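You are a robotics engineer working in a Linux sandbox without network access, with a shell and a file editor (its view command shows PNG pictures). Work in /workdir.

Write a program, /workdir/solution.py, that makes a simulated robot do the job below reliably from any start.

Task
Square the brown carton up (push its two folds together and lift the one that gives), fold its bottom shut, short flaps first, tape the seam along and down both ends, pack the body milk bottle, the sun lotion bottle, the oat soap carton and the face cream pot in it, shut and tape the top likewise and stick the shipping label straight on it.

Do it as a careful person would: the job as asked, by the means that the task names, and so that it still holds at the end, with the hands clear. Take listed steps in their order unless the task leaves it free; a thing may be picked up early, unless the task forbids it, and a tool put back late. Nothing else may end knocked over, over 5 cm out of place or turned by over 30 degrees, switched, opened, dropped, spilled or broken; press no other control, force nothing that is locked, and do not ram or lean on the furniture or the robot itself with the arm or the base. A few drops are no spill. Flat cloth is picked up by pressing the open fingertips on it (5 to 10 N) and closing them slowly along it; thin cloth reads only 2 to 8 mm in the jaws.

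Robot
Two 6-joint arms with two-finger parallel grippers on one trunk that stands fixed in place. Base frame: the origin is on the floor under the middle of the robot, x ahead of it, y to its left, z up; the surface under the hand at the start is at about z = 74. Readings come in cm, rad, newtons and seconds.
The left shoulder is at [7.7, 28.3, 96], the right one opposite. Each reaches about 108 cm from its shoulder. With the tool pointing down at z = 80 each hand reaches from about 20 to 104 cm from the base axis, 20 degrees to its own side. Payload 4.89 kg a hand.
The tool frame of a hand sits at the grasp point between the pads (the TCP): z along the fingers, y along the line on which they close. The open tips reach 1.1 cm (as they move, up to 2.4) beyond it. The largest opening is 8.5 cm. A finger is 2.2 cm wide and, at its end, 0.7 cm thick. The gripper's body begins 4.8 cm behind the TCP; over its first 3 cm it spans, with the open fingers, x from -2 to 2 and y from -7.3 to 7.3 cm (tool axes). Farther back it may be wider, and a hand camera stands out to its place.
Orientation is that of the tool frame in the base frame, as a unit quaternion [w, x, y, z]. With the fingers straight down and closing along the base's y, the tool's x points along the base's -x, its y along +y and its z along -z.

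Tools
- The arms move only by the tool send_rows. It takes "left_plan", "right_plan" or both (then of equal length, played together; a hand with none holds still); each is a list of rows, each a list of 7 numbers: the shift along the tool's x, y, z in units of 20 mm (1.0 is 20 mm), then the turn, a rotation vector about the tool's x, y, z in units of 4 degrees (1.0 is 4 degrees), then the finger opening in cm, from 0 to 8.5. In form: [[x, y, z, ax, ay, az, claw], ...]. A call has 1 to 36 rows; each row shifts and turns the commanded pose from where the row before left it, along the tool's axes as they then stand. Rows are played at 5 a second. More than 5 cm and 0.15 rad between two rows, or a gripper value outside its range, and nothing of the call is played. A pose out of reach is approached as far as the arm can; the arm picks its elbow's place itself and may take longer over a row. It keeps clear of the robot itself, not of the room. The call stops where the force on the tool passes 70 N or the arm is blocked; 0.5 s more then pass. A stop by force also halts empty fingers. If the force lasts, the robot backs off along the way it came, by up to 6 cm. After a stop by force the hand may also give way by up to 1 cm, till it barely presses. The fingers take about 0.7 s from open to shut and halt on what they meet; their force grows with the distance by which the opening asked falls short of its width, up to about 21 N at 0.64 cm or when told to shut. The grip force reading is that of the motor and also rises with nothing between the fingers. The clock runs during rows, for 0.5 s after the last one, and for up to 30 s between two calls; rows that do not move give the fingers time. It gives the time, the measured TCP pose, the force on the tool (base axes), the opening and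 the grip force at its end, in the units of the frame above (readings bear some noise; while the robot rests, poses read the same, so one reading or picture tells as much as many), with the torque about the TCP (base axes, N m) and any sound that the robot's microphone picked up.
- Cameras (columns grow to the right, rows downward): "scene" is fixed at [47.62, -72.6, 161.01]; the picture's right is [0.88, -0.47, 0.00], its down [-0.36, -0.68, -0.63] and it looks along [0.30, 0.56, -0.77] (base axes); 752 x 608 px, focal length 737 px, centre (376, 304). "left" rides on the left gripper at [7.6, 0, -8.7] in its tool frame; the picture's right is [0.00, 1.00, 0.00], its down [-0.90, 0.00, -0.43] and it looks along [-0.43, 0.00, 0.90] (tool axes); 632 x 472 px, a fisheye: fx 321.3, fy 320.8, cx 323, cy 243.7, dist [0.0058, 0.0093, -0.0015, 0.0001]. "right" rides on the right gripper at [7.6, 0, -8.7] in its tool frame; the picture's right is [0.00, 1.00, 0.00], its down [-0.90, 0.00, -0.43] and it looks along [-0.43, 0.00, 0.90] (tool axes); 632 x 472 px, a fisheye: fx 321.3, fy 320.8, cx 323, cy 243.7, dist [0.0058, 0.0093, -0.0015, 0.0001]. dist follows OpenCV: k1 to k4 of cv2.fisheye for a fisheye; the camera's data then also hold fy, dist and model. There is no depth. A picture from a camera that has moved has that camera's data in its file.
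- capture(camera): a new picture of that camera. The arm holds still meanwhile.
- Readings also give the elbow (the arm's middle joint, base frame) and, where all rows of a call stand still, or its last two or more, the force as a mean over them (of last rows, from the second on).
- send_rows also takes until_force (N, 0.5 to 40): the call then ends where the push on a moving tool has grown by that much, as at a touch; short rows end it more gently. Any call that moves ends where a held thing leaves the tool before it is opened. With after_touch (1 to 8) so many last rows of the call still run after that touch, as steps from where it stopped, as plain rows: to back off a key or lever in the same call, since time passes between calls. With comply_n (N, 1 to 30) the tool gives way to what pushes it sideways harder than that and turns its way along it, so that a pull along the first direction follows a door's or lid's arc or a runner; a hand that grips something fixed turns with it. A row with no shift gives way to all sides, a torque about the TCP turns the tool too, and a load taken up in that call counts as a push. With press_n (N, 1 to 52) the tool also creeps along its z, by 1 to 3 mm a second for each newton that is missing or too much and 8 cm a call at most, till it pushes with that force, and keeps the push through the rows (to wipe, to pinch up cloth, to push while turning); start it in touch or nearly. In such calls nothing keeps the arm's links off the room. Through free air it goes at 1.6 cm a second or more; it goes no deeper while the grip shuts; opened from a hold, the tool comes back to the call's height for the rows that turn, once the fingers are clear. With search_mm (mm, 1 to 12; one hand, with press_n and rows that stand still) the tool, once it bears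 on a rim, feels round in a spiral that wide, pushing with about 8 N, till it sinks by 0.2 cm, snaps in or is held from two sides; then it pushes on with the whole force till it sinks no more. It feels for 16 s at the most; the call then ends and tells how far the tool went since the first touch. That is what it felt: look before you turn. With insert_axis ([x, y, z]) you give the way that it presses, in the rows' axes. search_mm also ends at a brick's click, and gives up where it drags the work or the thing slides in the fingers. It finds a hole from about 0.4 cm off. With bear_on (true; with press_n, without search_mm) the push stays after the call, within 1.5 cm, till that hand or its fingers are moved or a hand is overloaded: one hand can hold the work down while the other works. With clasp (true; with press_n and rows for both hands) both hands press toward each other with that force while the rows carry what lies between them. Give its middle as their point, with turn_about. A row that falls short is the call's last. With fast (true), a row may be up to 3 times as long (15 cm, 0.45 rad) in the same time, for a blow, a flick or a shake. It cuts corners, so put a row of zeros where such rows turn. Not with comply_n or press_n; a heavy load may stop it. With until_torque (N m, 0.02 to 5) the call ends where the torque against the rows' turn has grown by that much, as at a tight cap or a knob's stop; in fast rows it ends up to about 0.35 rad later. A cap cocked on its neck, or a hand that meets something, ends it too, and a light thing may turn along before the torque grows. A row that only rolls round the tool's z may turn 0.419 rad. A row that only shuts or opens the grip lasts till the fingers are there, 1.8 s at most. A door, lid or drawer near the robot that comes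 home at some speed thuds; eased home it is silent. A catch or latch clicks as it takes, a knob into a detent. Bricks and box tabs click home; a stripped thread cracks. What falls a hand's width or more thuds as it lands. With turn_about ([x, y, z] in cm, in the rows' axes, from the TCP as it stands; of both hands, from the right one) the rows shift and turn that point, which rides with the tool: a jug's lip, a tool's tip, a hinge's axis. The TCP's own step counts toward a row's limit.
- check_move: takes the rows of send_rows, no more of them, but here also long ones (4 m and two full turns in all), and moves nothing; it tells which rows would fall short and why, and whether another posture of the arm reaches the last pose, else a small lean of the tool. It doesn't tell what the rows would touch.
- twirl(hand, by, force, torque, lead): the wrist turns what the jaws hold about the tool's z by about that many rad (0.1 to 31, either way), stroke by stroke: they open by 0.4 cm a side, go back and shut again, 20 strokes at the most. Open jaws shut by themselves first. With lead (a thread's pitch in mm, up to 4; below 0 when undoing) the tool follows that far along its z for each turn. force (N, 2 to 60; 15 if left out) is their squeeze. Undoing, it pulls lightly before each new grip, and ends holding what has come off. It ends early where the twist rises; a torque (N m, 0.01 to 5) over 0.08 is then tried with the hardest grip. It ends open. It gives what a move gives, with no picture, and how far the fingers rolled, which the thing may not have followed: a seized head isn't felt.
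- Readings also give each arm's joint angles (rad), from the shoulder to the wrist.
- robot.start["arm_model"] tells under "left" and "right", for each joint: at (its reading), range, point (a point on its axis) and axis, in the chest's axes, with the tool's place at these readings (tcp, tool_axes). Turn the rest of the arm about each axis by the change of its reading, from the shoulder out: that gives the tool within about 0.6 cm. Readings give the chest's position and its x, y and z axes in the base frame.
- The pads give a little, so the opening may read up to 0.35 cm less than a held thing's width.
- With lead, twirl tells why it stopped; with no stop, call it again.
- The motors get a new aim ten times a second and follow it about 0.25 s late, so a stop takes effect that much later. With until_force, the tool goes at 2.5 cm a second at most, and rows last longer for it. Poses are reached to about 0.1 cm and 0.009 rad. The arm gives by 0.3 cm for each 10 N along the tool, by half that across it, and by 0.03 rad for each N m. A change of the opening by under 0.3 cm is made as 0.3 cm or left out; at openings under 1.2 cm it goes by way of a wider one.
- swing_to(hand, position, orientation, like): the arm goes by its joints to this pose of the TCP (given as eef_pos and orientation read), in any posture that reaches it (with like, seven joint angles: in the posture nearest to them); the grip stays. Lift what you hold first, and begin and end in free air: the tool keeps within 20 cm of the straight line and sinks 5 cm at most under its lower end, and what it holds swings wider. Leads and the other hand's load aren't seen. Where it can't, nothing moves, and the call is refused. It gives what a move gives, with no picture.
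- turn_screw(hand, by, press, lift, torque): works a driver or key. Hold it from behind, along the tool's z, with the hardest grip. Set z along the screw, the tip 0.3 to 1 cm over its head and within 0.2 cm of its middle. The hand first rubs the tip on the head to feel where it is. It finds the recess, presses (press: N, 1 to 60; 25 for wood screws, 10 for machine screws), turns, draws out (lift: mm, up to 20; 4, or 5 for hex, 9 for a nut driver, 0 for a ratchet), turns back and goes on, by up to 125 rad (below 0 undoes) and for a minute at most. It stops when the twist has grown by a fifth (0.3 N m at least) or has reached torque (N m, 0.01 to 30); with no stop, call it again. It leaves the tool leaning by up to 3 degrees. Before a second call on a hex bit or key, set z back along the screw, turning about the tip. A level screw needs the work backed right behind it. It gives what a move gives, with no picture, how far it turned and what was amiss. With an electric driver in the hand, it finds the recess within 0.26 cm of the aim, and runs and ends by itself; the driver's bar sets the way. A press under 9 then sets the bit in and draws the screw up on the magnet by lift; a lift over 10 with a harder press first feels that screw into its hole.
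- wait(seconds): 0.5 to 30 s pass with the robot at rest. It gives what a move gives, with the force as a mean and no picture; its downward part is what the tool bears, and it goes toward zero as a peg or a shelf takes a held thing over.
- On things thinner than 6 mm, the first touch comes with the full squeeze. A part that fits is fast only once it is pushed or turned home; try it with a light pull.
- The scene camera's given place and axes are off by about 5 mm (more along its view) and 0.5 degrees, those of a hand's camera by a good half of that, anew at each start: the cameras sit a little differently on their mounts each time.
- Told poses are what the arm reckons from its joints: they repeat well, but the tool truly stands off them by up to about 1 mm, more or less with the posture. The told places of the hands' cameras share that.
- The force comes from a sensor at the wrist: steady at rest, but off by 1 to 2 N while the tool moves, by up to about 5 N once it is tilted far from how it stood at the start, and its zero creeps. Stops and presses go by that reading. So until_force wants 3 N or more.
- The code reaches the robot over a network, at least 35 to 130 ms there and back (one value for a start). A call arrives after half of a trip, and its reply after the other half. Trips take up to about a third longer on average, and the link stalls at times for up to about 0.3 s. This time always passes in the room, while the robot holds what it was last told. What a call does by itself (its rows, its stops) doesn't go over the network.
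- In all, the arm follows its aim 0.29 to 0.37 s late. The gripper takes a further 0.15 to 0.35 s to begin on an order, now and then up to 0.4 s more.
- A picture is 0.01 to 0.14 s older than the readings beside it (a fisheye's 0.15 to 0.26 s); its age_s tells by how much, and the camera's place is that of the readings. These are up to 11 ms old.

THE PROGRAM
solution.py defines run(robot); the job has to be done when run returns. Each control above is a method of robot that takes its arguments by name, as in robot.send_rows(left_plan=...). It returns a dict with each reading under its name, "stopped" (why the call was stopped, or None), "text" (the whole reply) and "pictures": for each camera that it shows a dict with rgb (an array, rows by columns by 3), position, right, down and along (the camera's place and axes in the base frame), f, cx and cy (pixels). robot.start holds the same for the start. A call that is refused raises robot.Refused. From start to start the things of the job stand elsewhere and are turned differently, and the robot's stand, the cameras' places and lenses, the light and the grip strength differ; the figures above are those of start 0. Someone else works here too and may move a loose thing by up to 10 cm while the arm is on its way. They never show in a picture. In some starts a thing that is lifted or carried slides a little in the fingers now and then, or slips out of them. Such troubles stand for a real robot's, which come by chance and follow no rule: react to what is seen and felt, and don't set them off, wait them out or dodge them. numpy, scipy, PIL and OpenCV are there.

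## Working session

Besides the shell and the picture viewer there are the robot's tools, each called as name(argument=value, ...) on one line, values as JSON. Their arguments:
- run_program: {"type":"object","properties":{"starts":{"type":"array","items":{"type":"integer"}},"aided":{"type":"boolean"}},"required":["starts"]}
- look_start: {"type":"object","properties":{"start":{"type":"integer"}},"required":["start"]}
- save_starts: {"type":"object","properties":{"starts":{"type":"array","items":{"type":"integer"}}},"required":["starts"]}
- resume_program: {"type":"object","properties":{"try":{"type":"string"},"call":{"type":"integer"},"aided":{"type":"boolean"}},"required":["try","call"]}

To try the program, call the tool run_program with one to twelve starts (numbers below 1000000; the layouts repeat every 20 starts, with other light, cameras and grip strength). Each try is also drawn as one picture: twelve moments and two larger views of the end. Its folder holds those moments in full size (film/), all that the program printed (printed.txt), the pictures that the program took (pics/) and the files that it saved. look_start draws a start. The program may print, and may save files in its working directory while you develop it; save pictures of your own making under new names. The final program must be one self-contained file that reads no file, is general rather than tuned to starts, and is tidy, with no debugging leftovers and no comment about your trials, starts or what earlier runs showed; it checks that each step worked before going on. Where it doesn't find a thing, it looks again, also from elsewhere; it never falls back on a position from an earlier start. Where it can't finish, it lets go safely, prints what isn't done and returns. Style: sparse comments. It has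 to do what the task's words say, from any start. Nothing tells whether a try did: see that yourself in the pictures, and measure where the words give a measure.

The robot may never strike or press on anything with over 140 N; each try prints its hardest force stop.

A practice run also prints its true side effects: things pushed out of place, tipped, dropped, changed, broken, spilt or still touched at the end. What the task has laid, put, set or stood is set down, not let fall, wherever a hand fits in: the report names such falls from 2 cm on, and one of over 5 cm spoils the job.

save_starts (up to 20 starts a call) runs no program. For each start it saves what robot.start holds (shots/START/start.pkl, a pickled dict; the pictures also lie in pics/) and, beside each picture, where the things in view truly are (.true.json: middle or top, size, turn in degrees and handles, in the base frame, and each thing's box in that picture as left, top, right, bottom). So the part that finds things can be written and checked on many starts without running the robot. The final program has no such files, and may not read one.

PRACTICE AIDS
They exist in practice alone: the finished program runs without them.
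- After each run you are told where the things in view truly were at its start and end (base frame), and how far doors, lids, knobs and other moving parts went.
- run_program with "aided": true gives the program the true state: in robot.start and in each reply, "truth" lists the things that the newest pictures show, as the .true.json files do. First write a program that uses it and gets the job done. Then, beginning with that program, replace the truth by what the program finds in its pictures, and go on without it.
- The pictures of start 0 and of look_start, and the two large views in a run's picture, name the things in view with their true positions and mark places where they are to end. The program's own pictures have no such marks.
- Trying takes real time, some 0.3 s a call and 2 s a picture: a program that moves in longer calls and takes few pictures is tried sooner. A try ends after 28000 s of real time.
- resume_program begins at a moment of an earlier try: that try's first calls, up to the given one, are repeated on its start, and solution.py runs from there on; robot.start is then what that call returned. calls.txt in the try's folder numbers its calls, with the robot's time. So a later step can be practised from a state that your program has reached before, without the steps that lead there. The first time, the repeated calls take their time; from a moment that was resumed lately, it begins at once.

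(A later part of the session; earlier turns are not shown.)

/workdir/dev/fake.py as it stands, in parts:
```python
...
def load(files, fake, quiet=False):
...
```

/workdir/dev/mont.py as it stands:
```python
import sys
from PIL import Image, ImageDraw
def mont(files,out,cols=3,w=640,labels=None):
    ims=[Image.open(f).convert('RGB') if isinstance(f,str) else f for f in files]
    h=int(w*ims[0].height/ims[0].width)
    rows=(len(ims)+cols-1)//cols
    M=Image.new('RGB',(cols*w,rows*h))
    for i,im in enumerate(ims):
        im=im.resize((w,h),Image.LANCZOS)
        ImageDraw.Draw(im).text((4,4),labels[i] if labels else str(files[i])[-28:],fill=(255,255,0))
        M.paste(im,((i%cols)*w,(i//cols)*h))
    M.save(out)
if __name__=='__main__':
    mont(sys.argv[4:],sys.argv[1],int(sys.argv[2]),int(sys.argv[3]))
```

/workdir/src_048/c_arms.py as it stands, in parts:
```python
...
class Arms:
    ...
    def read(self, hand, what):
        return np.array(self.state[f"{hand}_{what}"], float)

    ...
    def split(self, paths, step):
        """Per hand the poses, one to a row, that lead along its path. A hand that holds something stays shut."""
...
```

View /workdir/view/a.png

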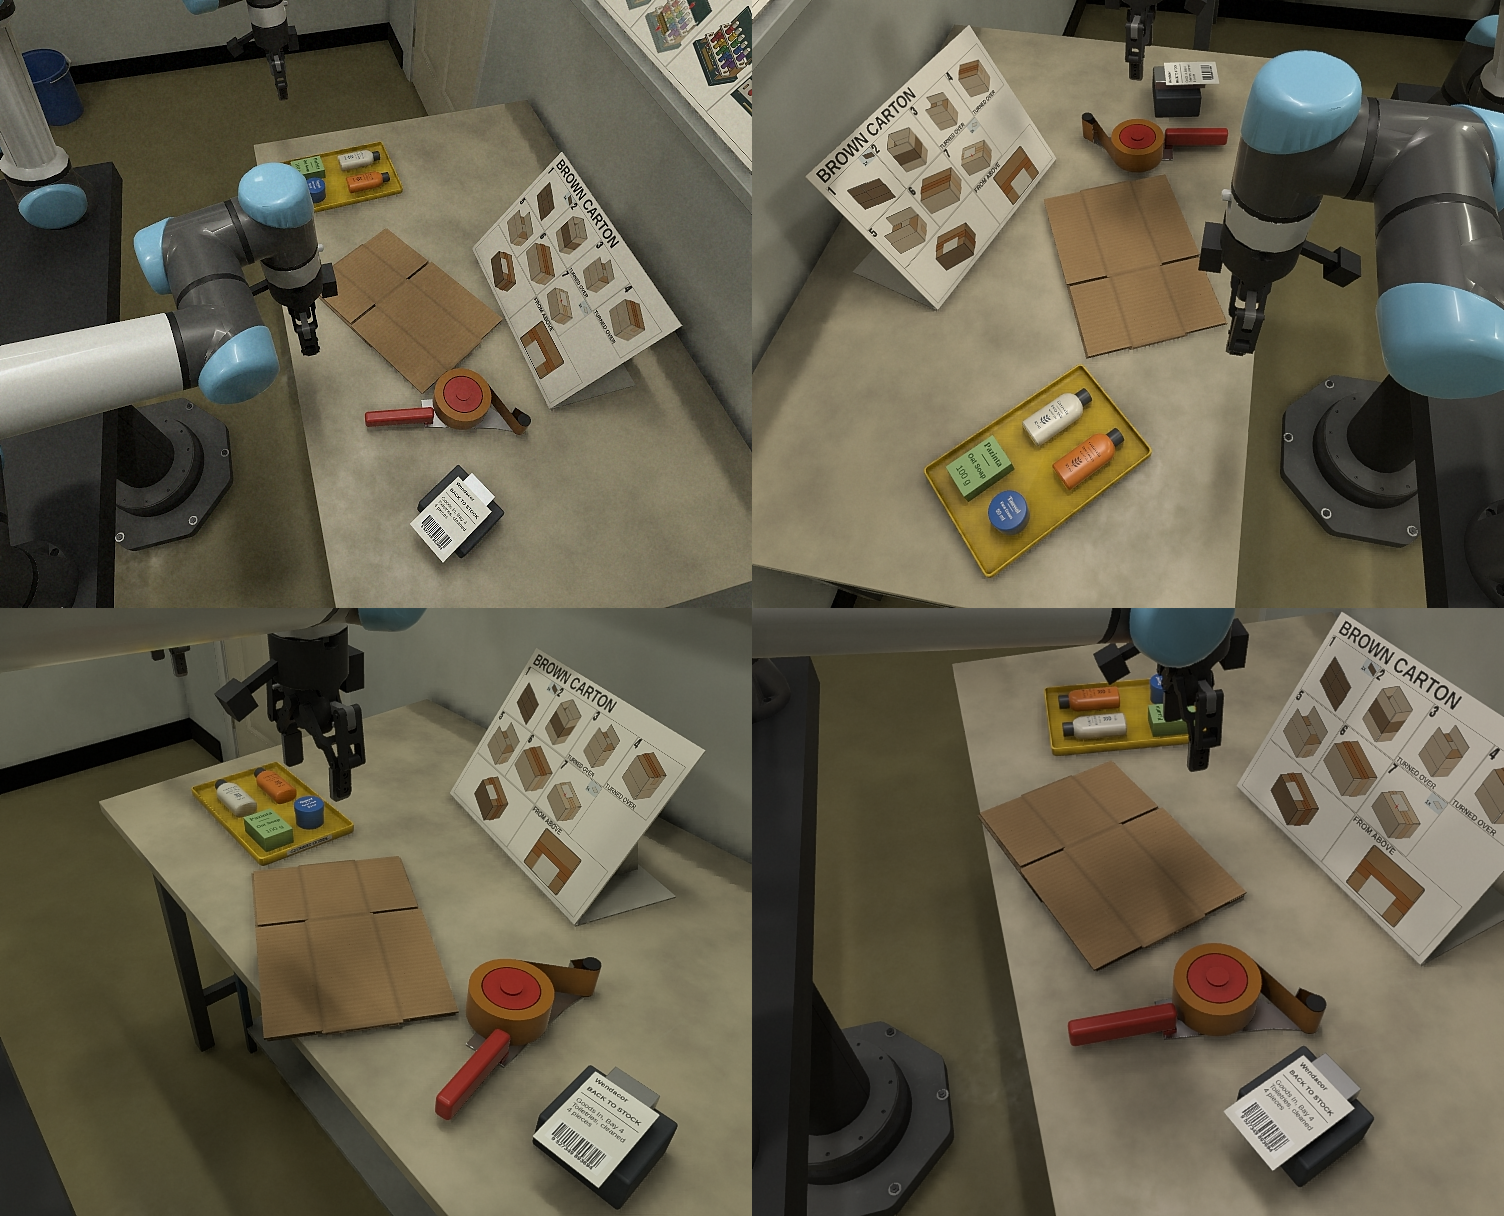

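```bash
cd /workdir; python3 dev/mont.py view/a.png 4 400 runs/048_start204/film/0[3-8]*.png $(ls runs/048_start204/pics/*.png | awk -F/ '{n=substr($4,1,3)+0; if (n>=112 && n<=175) print}' | head -10); grep -l "slipped" runs/0[0-3]*/printed.txt runs/04[018]*/printed.txt
```

```text
runs/034_start8/printed.txt
runs/041_start5/printed.txt
runs/048_start200/printed.txt
runs/048_start204/printed.txt
```

View /workdir/view/a.png

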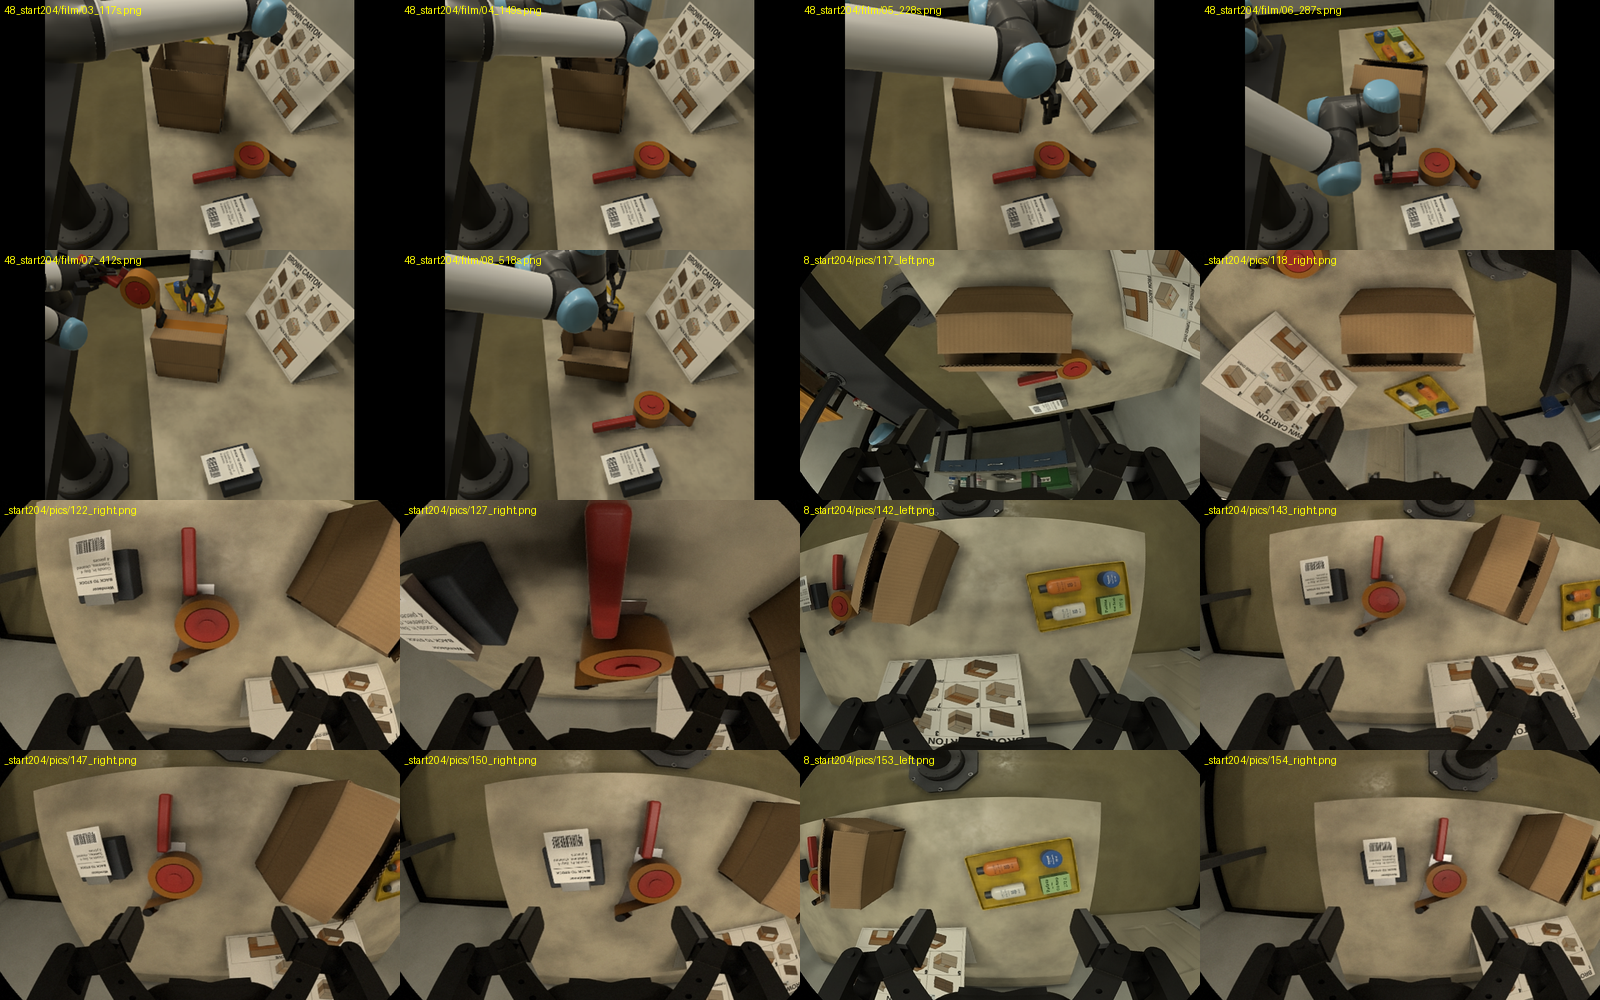

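```bash
cd /workdir; for r in 034_start8 041_start5; do echo == $r; cat runs/$r/printed.txt | tail -5; grep -n -B3 -A3 "left the tool" runs/$r/log.txt | grep -B3 -A3 "take_gun\|pack\|lay_tape\|gun" | cut -c1-200 | head -24; done; echo; for s in 200 204; do python3 - $s <<'E'
import sys
L=open('runs/048_start%s/calls.txt'%sys.argv[1]).read().split('\n')
a=(326,336) if sys.argv[1]=='200' else (112,126)
print(sys.argv[1],[l for l in L[a[0]-1:a[1]]])
E
done; ls runs | wc -l
```

```text
== 034_start8
Trying again: the thing slipped out of the fingers
Trying again: I can't find the tape gun
Trying again: I can't find the tape gun
Stopped because I can't find the tape gun. Not done: tape the bottom; tip the carton on its end; set it upright; spread the top flaps; pack the body milk bottle; pack the sun lotion bottle; pack the oat soap carton; pack the face cream pot; fold the top shut; tape the top; stick the label on.
== 041_start5
Trying again: the thing slipped out of the fingers
Trying again: I can't find the tape gun
Trying again: I can't find the tape gun
Stopped because I can't find the tape gun. Not done: tape the top; stick the label on.
131-  #117 279s bear:444 wait l(51.1 2.9 93.7) F(-0.5 -0.6 14.1) g7.2 r(66.1 -2.6 113.7) F(0.9 -0.3 6.6) g2.2 C(56.0 -7.1 86.6)-20/90 mid(59.00 0.00 86.60) W87 Fb90 Bb90 Lb90 Rb91 
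132-STOP #118 282s roll:437 of 10 rows: None heard rip, rip
133-  #118 282s roll:437 r(59.4 -0.1 113.4) F(0.8 -0.3 4.7) g2.2 C(56.0 -7.1 86.6)-20/90 mid(59.00 0.00 86.60) W87 Fb90 Bb90 Lb90 Rb91 ['heard:rip, rip']
134:STOP #119 283s lay_tape:463 of 23 rows: stopped in row 3 (left hand): the held thing left the tool; the commanded pose is now the measured one heard None
135-  #120 284s lay_tape:463 wait  C(56.0 -7.1 86.6)-20/90 mid(59.00 0.00 86.60) W87 Fb90 Bb90 Lb90 Rb91 
136-  #121 289s lay_tape:463 l(62.5 6.0 96.7) F(0.2 -1.1 0.0) g5.0 C(56.0 -7.1 86.6)-20/90 mid(59.00 0.00 86.60) W87 Fb90 Bb90 Lb90 Rb91 
137-  #122 291s lay_tape:465 l(62.6 6.0 94.2) F(-2.3 -0.9 20.3) g5.1 C(56.0 -7.1 86.6)-20/90 mid(59.00 0.00 86.60) W87 Fb90 Bb90 Lb90 Rb91 
--
146-  #128 307s roll:437 r(33.1 9.8 99.0) F(-6.8 3.1 -0.9) g2.2 C(56.3 -7.2 86.6)-20/90 mid(59.20 -0.05 86.60) W88 Fb90 Bb90 Lb90 Rb91 Bt2 ['heard:rip']
147-STOP #129 312s roll:437 of 18 rows: None heard snap
148-  #129 312s roll:437 r(37.5 8.1 119.1) F(-0.6 0.6 -2.8) g2.2 C(56.3 -7.2 86.6)-20/90 mid(59.20 -0.05 86.60) W87 Fb90 Bb90 Lb90 Rb91 Bt2 ['heard:snap']
149:STOP #130 313s lay_tape:473 of 8 rows: stopped in row 4 (left hand): the held thing left the tool; the commanded pose is now the measured one heard None
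150-  #131 314s lay_tape:473 wait r(37.5 -1.6 119.1) F(-0.6 0.6 -2.9) g2.2 C(56.3 -6.9 86.6)-20/90 mid(59.25 0.20 86.60) W87 Fb90 Bb90 Lb90 Rb90 
151-  #132 316s lay_tape:473 l(64.7 11.7 101.3) F(0.1 -1.2 0.3) g5.0 r(37.5 -13.8 119.2) F(-0.2 0.4 -2.9) g2.2 C(56.3 -6.9 86.6)-20/90 mid(59.25 0.20 86.60) W87 Fb90 Bb90 Lb90 Rb90 
152-  #133 322s put_back:80 r(63.0 -23.5 81.8) F(-0.6 -0.3 -3.1) g2.2 C(56.3 -6.9 86.6)-20/90 mid(59.25 0.20 86.60) Fb90 Bb90 Lb90 Rb90 
--
350-  #315 693s take_gun:395 r(63.3 -23.3 76.8) F(-0.4 0.1 0.8) g5.0 C(58.9 -7.2 79.2)160/90 mid(61.25 0.10 79.20) Fb90 Bb90 Rb90 Ft90 Bt90 Lt90 Rt90 
351-  #316 695s take_gun:397 r(63.3 -23.3 76.9) F(-0.9 0.0 1.2) g2.2 C(58.9 -7.2 79.2)160/90 mid(61.25 0.10 79.20) Fb90 Bb90 Rb90 Ft90 Bt90 Lt90 Rt90 
352-  #317 696s take_gun:397 wait l(53.2 3.0 86.2) F(-1.0 -1.9 14.3) g7.2 C(58.9 -7.2 79.2)160/90 mid(61.25 0.10 79.20) Fb90 Bb90 Rb90 Ft90 Bt90 Lt90 Rt90 
353:STOP #318 700s take_gun:398 of 15 rows: stopped in row 15 (right hand): the held thing left the tool; the commanded pose is now the measured one heard None
354-  #319 701s take_gun:398 wait l(53.2 3.0 86.5) F(-3.2 -0.5 8.5) g7.2 C(59.1 -7.1 79.2)161/90 mid(61.30 0.30 79.20) Fb90 Bb90 Rb90 Ft87 Bt87 Lt90 Rt90 
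355-  #319 701s take_gun:398 r(63.2 -23.2 98.1) F(-0.3 -0.5 0.1) g0.0 C(59.1 -7.1 79.2)161/90 mid(61.30 0.30 79.20) Fb90 Bb90 Rb90 Ft87 Bt87 Lt90 Rt90 
356-  #320 703s let_go:70 l(53.2 3.0 86.8) F(-1.4 -0.6 7.9) g8.7 C(59.0 -7.1 79.2)161/90 mid(61.20 0.30 79.20) Fb90 Bb90 Rb90 Ft75 Bt75 Lt89 Rt89 
--

200 ['326 719.9 s send_rows', '327 721.0 s wait', '328 724.4 s send_rows', '329 726.6 s send_rows', '330 728.1 s send_rows', '331 729.2 s send_rows', '332 734.0 s send_rows', '333 735.1 s wait', '334 735.1 s capture', '335 735.3 s capture', '336 741.5 s send_rows']
204 ['112 265.5 s send_rows', '113 266.6 s wait', '114 266.6 s capture', '115 266.8 s capture', '116 272.3 s send_rows', '117 273.4 s wait', '118 273.4 s capture', '119 275.7 s send_rows', '120 276.8 s wait', '121 276.9 s capture', '122 281.3 s send_rows', '123 282.4 s wait', '124 282.5 s capture', '125 282.6 s capture', '126 284.5 s send_rows']
103
```

```bash
cd /workdir; for s in 19 3 6 12; do echo "== $s"; grep -A0 "DROP\|LANDED\|is_packed:651\|take_again\|lift:\|FAILED" runs/047_start$s/log.txt | sed 's/C(.*mid/mid/; s/W8.*//' | cut -c1-190 | awk '/DROP/{f=1} f' | head -22; done
```

```text
== 19
DROP #259 pack:668 row 20 of 26 at (63.5 4.6 97.4) gap 0.0
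LANDED body milk (57.0 0.5 76.0) yaw -19 tilt 90; sun lotio (61.1 -2.1 76.6) yaw -5 tilt 90; oat soap  (74.8 33.2 75.9) yaw 95 tilt 0; face crea (74.1 41.6 76.4) yaw 95 tilt 0
--
  #272 585s is_packed:651 wait  mid(60.95 -0.05 79.20) 
SEE #273 is_packed:651 sun lotion bottle: (61.2 -1.2 -87.9) share 0.73 true (61.0 -3.1 85.0) err(1.89 0.02 -172.87) (0.1s)
  #274 587s take_again:623 l(61.2 -2.8 95.3) F(0.0 0.5 0.7) g6.4 mid(60.95 -0.05 79.20) 
  #275 595s take_again:625 l(61.2 -2.8 78.9) F(0.8 0.0 0.9) g6.4 mid(60.65 0.15 79.20) 
--
  #298 633s lift:599 l(66.1 33.9 77.0) F(-0.1 0.1 0.8) g5.5 mid(60.65 0.15 79.20) Bb90 Rb90 Ft-60 Bt-60 
  #299 634s lift:599 wait  mid(60.65 0.15 79.20) Bb90 Rb90 Ft-60 Bt-60 
  #300 635s lift:600 l(66.1 33.9 80.0) F(0.5 -0.2 -1.4) g5.5 mid(60.65 0.15 79.20) Bb90 Rb90 Ft-60 Bt-60 
--
FAILED #303 pack:672: the oat soap carton doesn't go in
--
  #316 673s is_packed:651 wait  mid(60.65 0.15 79.20) 
SEE #317 is_packed:651 oat soap carton: None share 0.55 true (65.9 34.0 -176.0)  (0.0s)
--
  #331 700s lift:599 l(66.0 33.9 77.0) F(0.2 0.2 0.6) g5.5 mid(62.85 -0.70 79.20) Bb90 Rb90 Ft-60 Bt-60 
  #332 701s lift:599 wait  mid(62.85 -0.70 79.20) Bb90 Rb90 Ft-60 Bt-60 
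  #333 703s lift:600 l(66.0 33.9 80.0) F(0.0 0.0 -1.6) g5.5 mid(62.85 -0.70 79.20) Bb90 Rb90 Ft-60 Bt-60 
--
  #341 723s is_packed:651 wait  mid(62.65 -0.70 79.20) 
== 3
DROP #223 pack:668 row 19 of 24 at (65.3 14.1 97.3) gap 0.0
LANDED body milk (58.2 10.8 75.9) yaw -19 tilt 90; sun lotio (61.6 9.2 77.6) yaw -77 tilt 75; oat soap  (83.7 48.8 75.9) yaw 83 tilt 0; face crea (84.7 57.2 76.4) yaw 83 tilt 0
--
  #236 494s is_packed:651 wait  mid(61.20 10.30 79.20) 
SEE #237 is_packed:651 sun lotion bottle: (62.7 9.3 -161.1) share 0.94 true (60.6 9.0 13.0) err(2.11 -0.15 -174.05) (0.1s)
  #238 499s take_again:623 l(62.4 9.1 95.3) F(0.2 -0.2 0.3) g6.4 mid(61.20 10.30 79.20) 
  #239 506s take_again:625 l(62.4 9.2 78.7) F(0.5 -0.4 1.2) g6.4 mid(61.20 10.30 79.20) 
--
  #259 542s lift:599 l(83.8 48.9 77.1) F(0.4 -0.3 0.4) g5.5 mid(61.20 10.30 79.20) 
  #260 543s lift:599 wait  mid(61.20 10.30 79.20) 
  #261 544s lift:600 l(83.8 48.9 80.0) F(0.3 -0.1 -1.7) g5.5 mid(61.20 10.30 79.20) 
--
FAILED #264 pack:672: the oat soap carton doesn't go in
--
  #277 580s is_packed:651 wait  mid(61.20 10.30 79.20) 
SEE #278 is_packed:651 oat soap carton: None share 0.55 true (83.9 48.9 173.0)  (0.0s)
--
  #290 602s lift:599 l(83.9 48.9 77.1) F(0.0 -0.3 0.4) g5.5 mid(61.20 10.30 79.20) 
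  #291 603s lift:599 wait  mid(61.20 10.30 79.20) 
  #292 604s lift:600 l(83.9 48.9 80.1) F(0.2 -0.3 -1.1) g5.5 mid(61.20 10.30 79.20) 
--
FAILED #295 pack:672: the oat soap carton doesn't go in
== 6
DROP #199 pack:668 row 13 of 18 at (59.3 7.3 97.2) gap 0.0
LANDED body milk (56.2 1.4 76.0) yaw -22 tilt 90; sun lotio (75.5 38.1 75.7) yaw -2 tilt 90; oat soap  (66.7 24.3 75.9) yaw -2 tilt 0; face crea (75.1 24.1 76.4) yaw -2 tilt 0
--
  #212 453s is_packed:651 wait  mid(61.30 1.45 79.20) 
SEE #213 is_packed:651 body milk bottle: (56.4 2.3 -112.8) share 0.98 true (55.8 0.5 68.0) err(1.95 0.12 179.25) (0.1s)
  #214 455s take_again:623 l(55.8 0.8 95.4) F(0.3 0.9 -0.4) g6.4 mid(61.30 1.45 79.20) Fb90 Bb90 Rb90 Ft-60 Bt-60 
  #215 458s take_again:625 l(55.9 0.8 88.7) F(0.3 -0.3 0.6) g6.4 mid(61.30 1.45 79.20) Fb90 Bb90 Rb90 Ft-60 Bt-60 ['stopped in row 16 (left hand): the force on the tool changed by as much as
--
  #232 482s lift:599 l(75.5 37.2 77.2) F(-0.2 0.7 -1.0) g4.6 mid(61.30 1.45 79.20) 
  #233 483s lift:599 wait  mid(61.30 1.45 79.20) 
  #234 484s lift:600 l(75.4 37.2 80.2) F(-0.7 1.0 -1.8) g4.6 mid(61.30 1.45 79.20) 
--
DROP #237 pack:668 row 17 of 18 at (64.5 -0.9 91.4) gap 0.0
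LANDED body milk (54.4 2.3 76.0) yaw -17 tilt 90; sun lotio (59.2 2.0 75.8) yaw 163 tilt 90; oat soap  (66.7 24.3 75.9) yaw -2 tilt 0; face crea (75.1 24.1 76.4) yaw -2 tilt 0
--
  #250 509s is_packed:651 wait  mid(61.30 1.45 79.20) 
SEE #251 is_packed:651 sun lotion bottle: (58.8 1.0 -106.8) share 0.97 true (59.5 3.0 -107.0) err(2.09 -0.08 0.21) (0.1s)
  #252 511s take_again:623 l(58.4 -0.5 95.3) F(-0.8 -0.1 -1.1) g6.4 mid(61.30 1.45 79.20) 
  #253 518s take_again:625 l(58.4 -0.6 79.1) F(0.0 0.4 0.7) g6.4 mid(61.30 1.45 79.20) 
--
  #273 550s lift:599 l(66.7 24.3 77.1) F(0.2 0.1 -0.5) g5.5 mid(61.30 1.45 79.20) Fb90 Bb90 Lb90 Rb90 Ft-60 Bt-60 
  #274 552s lift:599 wait  mid(61.30 1.45 79.20) Fb90 Bb90 Lb90 Rb90 Ft-60 Bt-60 
== 12
DROP #223 pack:668 row 12 of 22 at (75.4 21.7 97.3) gap 0.0
LANDED body milk (62.6 0.1 75.9) yaw -18 tilt 90; sun lotio (83.1 18.2 75.3) yaw -107 tilt 90; oat soap  (81.0 30.5 75.9) yaw 27 tilt 0; face crea (88.4 34.3 76.4) yaw 27 tilt 0
--
  #236 482s is_packed:651 wait  mid(65.50 -0.45 79.20) 
SEE #237 is_packed:651 sun lotion bottle: None share 0.55 true (82.1 18.5 -17.0)  (0.0s)
--
  #253 510s lift:599 l(83.5 18.3 77.2) F(-0.4 -0.2 0.0) g4.6 mid(65.50 -0.45 79.20) 
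  #254 511s lift:599 wait  mid(65.50 -0.45 79.20) 
  #255 512s lift:600 l(83.4 18.3 80.2) F(0.0 -0.5 -1.3) g4.6 mid(65.50 -0.45 79.20) 
--
  #263 531s is_packed:651 wait  mid(65.50 -0.45 79.20) 
SEE #264 is_packed:651 sun lotion bottle: (67.8 -3.2 -107.0) share 0.95 true (68.5 -1.3 -108.0) err(1.97 -0.10 1.03) (0.1s)
--
  #282 563s lift:599 l(80.9 30.6 77.0) F(-0.2 -0.2 -0.2) g5.5 mid(65.40 -0.40 79.20) 
  #283 564s lift:599 wait  mid(65.40 -0.40 79.20) 
  #284 565s lift:600 l(80.9 30.5 80.1) F(-0.4 -0.4 -1.5) g5.5 mid(65.40 -0.40 79.20) 
--
  #292 584s is_packed:651 wait  mid(65.40 -0.40 79.20) 
SEE #293 is_packed:651 oat soap carton: (64.7 -2.5 -107.6) share 0.98 true (64.8 -2.6 72.0) err(0.03 0.12 0.39) (0.1s)
--
  #306 601s lift:599 l(88.6 34.6 78.0) F(0.2 -0.2 0.0) g5.4 mid(65.40 -0.40 79.20) 
  #307 602s lift:599 wait  mid(65.40 -0.40 79.20) 
```

```bash
cd /workdir; cat dev/moved.py; python3 dev/moved.py '0[234]*' 2>&1 | cut -c1-200 | tail -30
```

```text
import sys,glob,re,math
for d in sorted(sum((glob.glob('/workdir/runs/%s*'%a) for a in sys.argv[1:]),[])):
    last={}; out=[]
    try: L=open(d+'/log.txt').read().splitlines()
    except: continue
    for l in L:
        m=re.match(r'SEE #(\d+) (\S+) ([a-z ]+): (.*) share (\S+) true \(([^)]*)\)(?: err\(([^)]*)\))?',l)
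        if m:
            n,w,name,p,sh,t,e=m.groups(); t=list(map(float,t.split()))
            if name in last and math.dist(t[:2],last[name][:2])>1.2 and not w.startswith('pack') and 'carton' not in name.replace('soap carton',''): out.append('#%s %s %s moved %.1f'%(n,w,name,math.dist(t[:2],last[name][:2])))
            last[name]=t
            if p=='None': out.append('#%s %s %s unseen'%(n,w,name))
            if e:
                e=list(map(float,e.split()))
                if math.hypot(*e[:2])>1.0 or abs((e[2]+90)%180-90)>4: out.append('#%s %s %s err %s'%(n,w,name,e))
        if l.startswith('FAILED'): out.append(l[:110])
        if 'heard' in l and re.search(r'heard (?!None|rip|snap)',l) and l.startswith('STOP'): out.append(l[:40]+l[-30:])
    print(d.split('/')[-1], '; '.join(out))
042_start5 #277 find:111 face cream pot moved 2.4; STOP #372 798s put_back:80 of 23 rows: sow the measured one heard thud; #391 search:99 tape gun moved 7.5; #391 search:99 tape gun unseen; #395 searc
042_start8 
043_start0 #4 search:100 label err [1.92, 0.06, -179.56]; STOP #17 29s  of 6 rows: None heard thud9s  of 6 rows: None heard thud; FAILED #36 grasp_gun:389: the tape gun's handle isn't free; FAILED #53
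043_start1 #4 search:100 label err [1.48, -0.04, 179.74]; FAILED #34 grasp_gun:389: the tape gun's handle isn't free; FAILED #50 grasp_gun:389: the tape gun's handle isn't free; FAILED #66 grasp_gun:3
043_start2 #4 search:100 tape gun unseen; #8 search:100 tape gun unseen; STOP #25 36s  of 6 rows: None heard thud 6 rows: None heard thud, thud
043_start3 #4 search:100 tape gun unseen; STOP #21 36s  of 6 rows: None heard thud6s  of 6 rows: None heard thud; FAILED #67 grasp_gun:389: the tape gun's handle isn't free; FAILED #96 grasp_gun:390: 
043_start4 STOP #17 28s  of 6 rows: None heard thud8s  of 6 rows: None heard thud; FAILED #36 grasp_gun:389: the tape gun's handle isn't free; FAILED #52 grasp_gun:389: the tape gun's handle isn't fre
043_start6 FAILED #38 grasp_gun:390: the fingers closed on something else, or on nothing; FAILED #57 grasp_gun:390: the fingers closed on something else, or on nothing; FAILED #76 grasp_gun:390: the f
044_start0 #4 search:102 label err [1.92, 0.06, -179.56]; STOP #105 256s  of 6 rows: None heard th6s  of 6 rows: None heard thud; FAILED #176 lay_gun_right:434: the end of the tape gun's handle isn't 
044_start15 STOP #105 259s  of 6 rows: None heard th9s  of 6 rows: None heard thud; FAILED #128 lay_gun_right:434: the end of the tape gun's handle isn't free; STOP #186 432s  of 6 rows: None heard th
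044_start2 #4 search:102 tape gun unseen; #8 search:102 tape gun unseen; #16 search:102 tape gun unseen; #20 search:102 tape gun unseen; #32 search:102 tape gun unseen; #36 search:102 tape gun unseen;
044_start4 STOP #105 243s  of 6 rows: None heard th3s  of 6 rows: None heard thud; #154 find:114 tape gun moved 1.2; STOP #163 375s  of 6 rows: None heard th5s  of 6 rows: None heard thud; STOP #189 4
045_start0 #4 search:102 label err [1.8, 0.02, -178.55]; STOP #104 249s take_gun:401 of 6 rows: N401 of 6 rows: None heard thud; STOP #160 362s take_gun:401 of 6 rows: N401 of 6 rows: None heard thud;
045_start1 STOP #105 258s  of 6 rows: None heard th8s  of 6 rows: None heard thud
045_start18 STOP #105 254s  of 6 rows: None heard th4s  of 6 rows: None heard thud; STOP #165 390s  of 6 rows: None heard th0s  of 6 rows: None heard thud
045_start19 #128 find:114 tape gun moved 1.7; STOP #137 301s  of 6 rows: None heard th1s  of 6 rows: None heard thud; FAILED #161 lay_gun_right:437: the end of the tape gun's handle isn't free; FAILED
045_start4 FAILED #127 lay_gun_right:437: the end of the tape gun's handle isn't free; FAILED #148 lay_gun_right:437: the end of the tape gun's handle isn't free; FAILED #169 lay_gun_right:437: the en
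045_start7 #4 search:102 label err [1.02, -0.04, 1.31]; STOP #104 242s take_gun:401 of 6 rows: N401 of 6 rows: None heard thud; #183 find:114 tape gun moved 2.2; #239 find:114 tape gun moved 2.0; STOP
046_start112 #209 is_packed:640 body milk bottle moved 44.1; STOP #226 462s pack:656 of 6 rows: None 656 of 6 rows: None heard thud; #241 is_packed:640 sun lotion bottle unseen; #261 is_packed:640 sun
046_start15 #208 is_packed:640 body milk bottle moved 37.4; #232 is_packed:640 sun lotion bottle moved 36.0; #268 is_packed:640 oat soap carton unseen; #293 is_packed:640 oat soap carton moved 52.3; #
046_start18 #202 is_packed:640 body milk bottle moved 29.0; #226 is_packed:640 sun lotion bottle moved 40.8; STOP #248 534s pack:656 of 6 rows: None 656 of 6 rows: None heard thud; #263 is_packed:640 
046_start19 STOP #197 426s pack:656 of 6 rows: None 656 of 6 rows: None heard thud; #212 is_packed:640 body milk bottle unseen; #232 is_packed:640 body milk bottle moved 31.9; #264 is_packed:640 sun l
046_start3 #4 search:102 tape gun unseen; #12 search:102 tape gun unseen; #24 search:102 tape gun unseen; #216 is_packed:640 body milk bottle moved 42.9; #240 is_packed:640 sun lotion bottle moved 52.
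046_start9 #205 is_packed:640 body milk bottle moved 5.5; #205 is_packed:640 body milk bottle unseen; #208 find:114 body milk bottle err [2.21, -0.29, 178.37]; #211 take:606 body milk bottle err [2.65
047_start10 STOP #189 424s pack:668 of 6 rows: None 668 of 6 rows: None heard thud; #204 is_packed:651 body milk bottle moved 42.0; #218 is_packed:651 body milk bottle moved 2.3; STOP #235 505s pack:6
047_start12 #205 is_packed:651 body milk bottle moved 44.8; STOP #222 464s pack:668 of 6 rows: None 668 of 6 rows: None heard thud; #237 is_packed:651 sun lotion bottle moved 27.4; #237 is_packed:651 
047_start17 STOP #212 485s pack:668 of 6 rows: None 668 of 6 rows: None heard thud; #227 is_packed:651 body milk bottle moved 38.4; #227 is_packed:651 body milk bottle unseen; #230 find:115 body milk 
047_start19 STOP #140 323s put_back:83 of 25 rows: sow the measured one heard thud; #241 is_packed:651 body milk bottle moved 32.8; #273 is_packed:651 sun lotion bottle moved 43.5; #273 is_packed:651 
047_start3 #205 is_packed:651 body milk bottle moved 42.4; STOP #222 476s pack:668 of 6 rows: None 668 of 6 rows: None heard thud; #237 is_packed:651 sun lotion bottle moved 50.9; #237 is_packed:651 s
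047_start6 #213 is_packed:651 body milk bottle moved 38.6; #213 is_packed:651 body milk bottle err [1.95, 0.12, 179.25]; STOP #236 490s pack:668 of 6 rows: None 668 of 6 rows: None heard thud; #251 is
```

```bash
cd /workdir; sed -n '/^STEP 6 /,/^STEP 9 /p' runs/047_start19/log.txt | grep -v '^  #\|SHARE\|^FIT' | cut -c1-200 | tail -22; grep -B2 -A3 "STOP #140" runs/047_start19/log.txt | cut -c1-150; cat runs/047_start19/printed.txt | cut -c1-200; grep -l "heard thud" runs/0[23]*/log.txt runs/04[01]*/log.txt
```

```text
SEE #96 find:115 tape gun: (60.4 -28.6 0.4) share 0.89 true (60.2 -28.8 0.0) err(0.20 0.20 0.45) (0.1s)
SEE #101 take_gun:392 tape gun: (60.2 -28.6 1.4) share 0.89 true (60.2 -28.8 0.0) err(0.04 0.22 1.38) (0.1s)
GUN true sag 11.6 grip (-20.32 3.53 -0.16)
GUN true sag 11.5 grip (-20.41 3.50 -0.15)
STOP #117 273s roll:498 of 14 rows: None heard rip, rip
STOP #118 276s roll:498 of 10 rows: None heard rip
STOP #121 281s roll:498 of 10 rows: None heard rip, rip
STOP #122 283s lay_tape:524 of 23 rows: stopped in row 3 (left hand): the held thing left the tool; the commanded pose is now the measured one heard None
STOP #126 297s roll:498 of 30 rows: None heard rip, rip, rip, rip
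STOP #129 303s roll:498 of 5 rows: None heard rip
STOP #135 310s roll:498 of 8 rows: None heard rip
STOP #136 315s roll:498 of 18 rows: None heard snap
STOP #137 316s lay_tape:534 of 8 rows: stopped in row 4 (left hand): the held thing left the tool; the commanded pose is now the measured one heard None
STOP #140 323s put_back:83 of 25 rows: stopped in row 20 (right hand): the held thing left the tool; the commanded pose is now the measured one heard thud
STEP 7 put the tape gun back: call 149, 335 s
FALLEN #153 see_fallen_gun:403 (34.3 -44.0 77.4 -118.4 -1.8 187.7)  (6.8s)
FALLEN #159 see_fallen_gun:410 (39.5 -35.6 75.5 59.1 6.6 177.8) true handle (37.9 -38.4 76.0) yaw 60 tilt 175 z 76.7 err(0.2 0.0 -0.9) (2.4s)
FALLEN #179 see_fallen_gun:403 (51.4 -31.4 76.6 1.5 0.4 -8.2) true handle (48.0 -31.2 76.9) yaw 1 tilt 0 z 76.9 err(0.3 -0.3 -0.4) (5.5s)
FALLEN #185 see_fallen_gun:410 (51.4 -31.0 75.9 1.4 0.8 7.5) true handle (48.0 -31.2 76.9) yaw 1 tilt 0 z 76.9 err(0.4 0.1 -1.1) (2.7s)
STEP 8 tip the carton on its end: call 185, 424 s
STOP #195 448s tip:243 of 4 rows: stopped in row 3 (left hand): the held thing left the tool; the commanded pose is now the measured one heard None
STEP 9 set it upright: call 197, 451 s
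  #138 317s lay_tape:534 wait l(63.4 8.3 96.6) F(2.2 2.2 -1.2) g5.0 C(56.1 -6.8 86.6)-20/90 mid(59.05 0.30 86.60) W87 Fb90 Bb90 Lb90 Rb90 
  #139 319s lay_tape:534 l(64.8 11.6 101.3) F(1.7 1.6 -0.9) g5.0 r(37.5 -12.9 119.2) F(-0.9 0.4 -1.7) g2.2 C(56.1 -6.8 86.6)-20/90 mid(59.05 0.30 86.6
STOP #140 323s put_back:83 of 25 rows: stopped in row 20 (right hand): the held thing left the tool; the commanded pose is now the measured one heard 
  #141 324s put_back:83 wait l(64.8 11.6 101.3) F(2.1 2.1 -1.2) g5.0 C(56.1 -6.8 86.6)-20/90 mid(59.05 0.30 86.60) W87 Fb90 Bb90 Lb90 Rb90 
  #141 324s put_back:83 r(50.7 -31.1 101.8) F(-0.2 -0.4 1.5) g0.0 C(56.1 -6.8 86.6)-20/90 mid(59.05 0.30 86.60) W87 Fb90 Bb90 Lb90 Rb90 
  #142 326s let_go:73 l(64.8 11.6 101.3) F(2.1 2.1 -1.2) g6.5 C(56.1 -6.8 86.6)-20/90 mid(59.05 0.30 86.60) W87 Fb90 Bb90 Lb90 Rb90 
Trying again: the thing slipped out of the fingers
Trying again: the thing slipped out of the fingers
The sun lotion bottle fell into the carton and stays as it lies.
Trying again: the oat soap carton doesn't go in
```

```bash
cd /workdir; python3 - <<'E'
import glob,json,cv2,numpy as np,os
rows=[]
for s in (201,203,206,208):
    d='runs/048_start%d'%s
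    fs=sorted(glob.glob(d+'/pics/*_left.png'))
    ims=[]
    for f in fs:
        j=json.load(open(f[:-4]+'.json'))
        if j['position'][0]<42 and j['along'][0]>0.6:
            n=int(os.path.basename(f)[:3])
            for g in (f,d+'/pics/%03d_right.png'%(n+1)):
                im=cv2.imread(g)[0:330,150:490].copy(); cv2.putText(im,'%d %s'%(s,os.path.basename(g)[:5]),(4,16),0,.55,(0,255,255),1); ims.append(im)
    print(s,len(ims)); rows.append(np.hstack(ims[:4]))
cv2.imwrite('view/a.png',np.vstack(rows))
E
```

```text
[ WARN:0@0.040] global loadsave.cpp:275 findDecoder imread_('runs/048_start201/pics/139_right.png'): can't open/read file: check file path/integrity
Traceback (most recent call last):
  File "<stdin>", line 12, in <module>
TypeError: 'NoneType' object is not subscriptable
```

View /workdir/view/a.png

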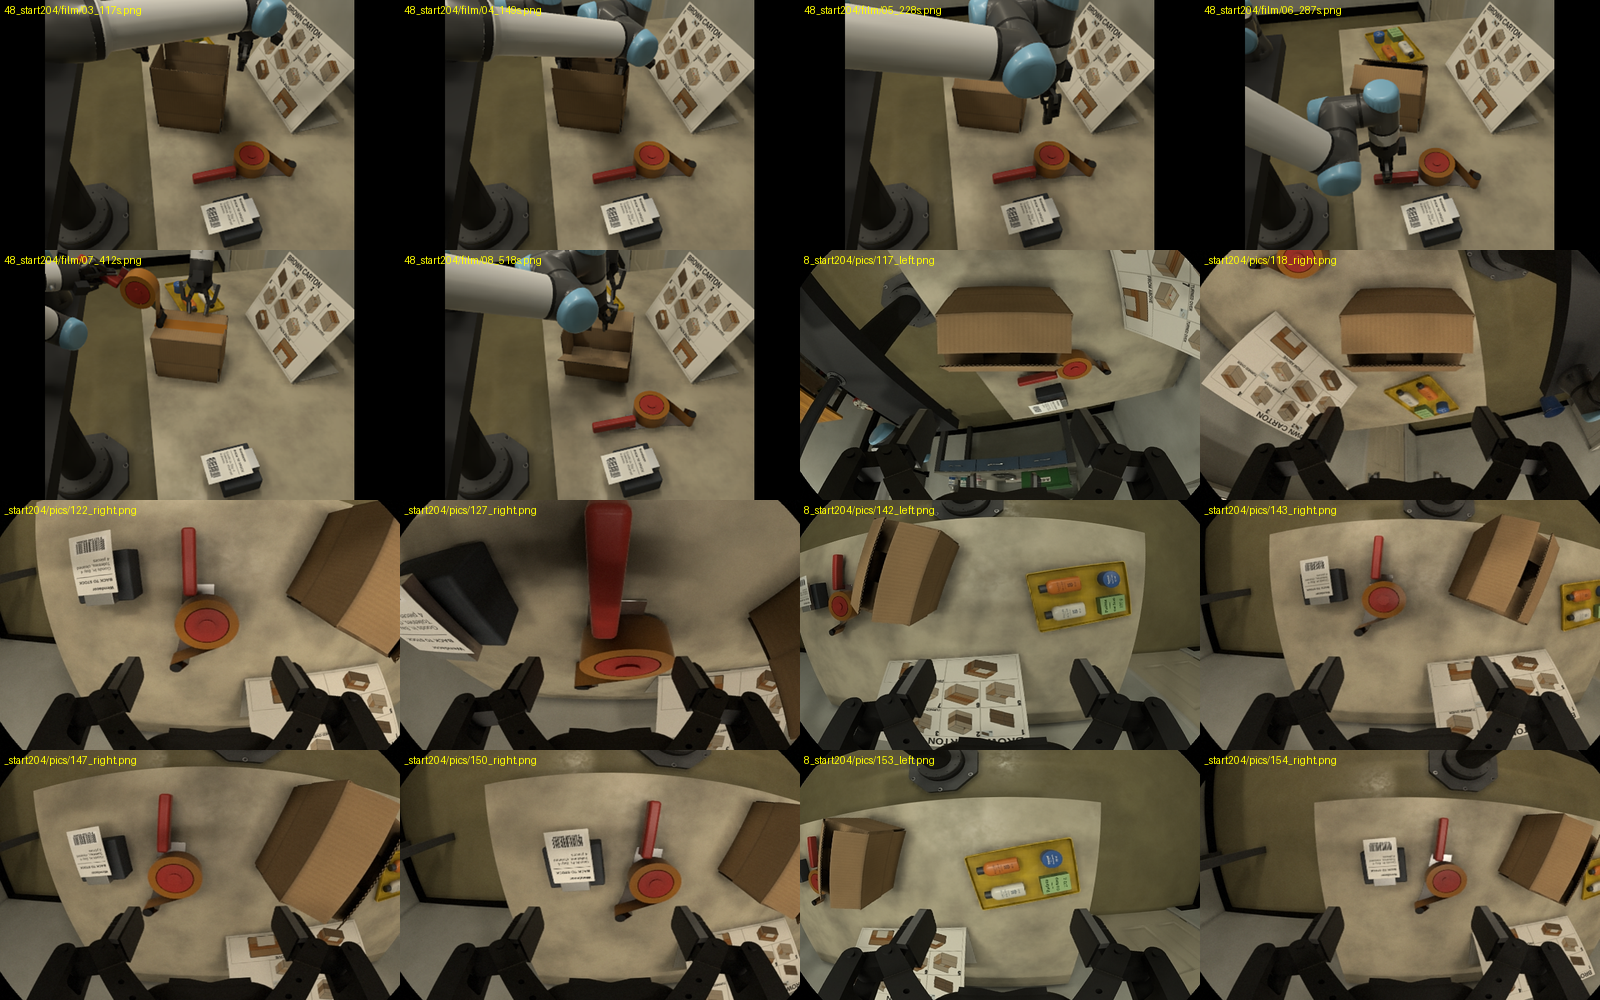

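```bash
cd /workdir; cat > dev/legs.py <<'E'
import glob,json,cv2,numpy as np,os,sys
rows=[]
for d in sys.argv[1:]:
    fs=sorted(glob.glob('runs/'+d+'/pics/*_left.png'))
    ims=[]
    for f in fs:
        j=json.load(open(f[:-4]+'.json')); n=int(os.path.basename(f)[:3]); r='runs/'+d+'/pics/%03d_right.png'%(n+1)
        if j['position'][0]<42 and j['along'][0]>0.6 and os.path.exists(r):
            for g in (f,r):
                im=cv2.imread(g)[0:300,160:480].copy(); cv2.putText(im,'%s %s'%(d[9:],os.path.basename(g)[:5]),(4,16),0,.55,(0,255,255),1); ims.append(im)
    rows.append(np.hstack(ims[:2]+ims[-2:]))
cv2.imwrite('view/legs.png',np.vstack(rows))
E
python3 dev/legs.py 048_start201 048_start203 048_start206 048_start208
```

```text
(no output)
```

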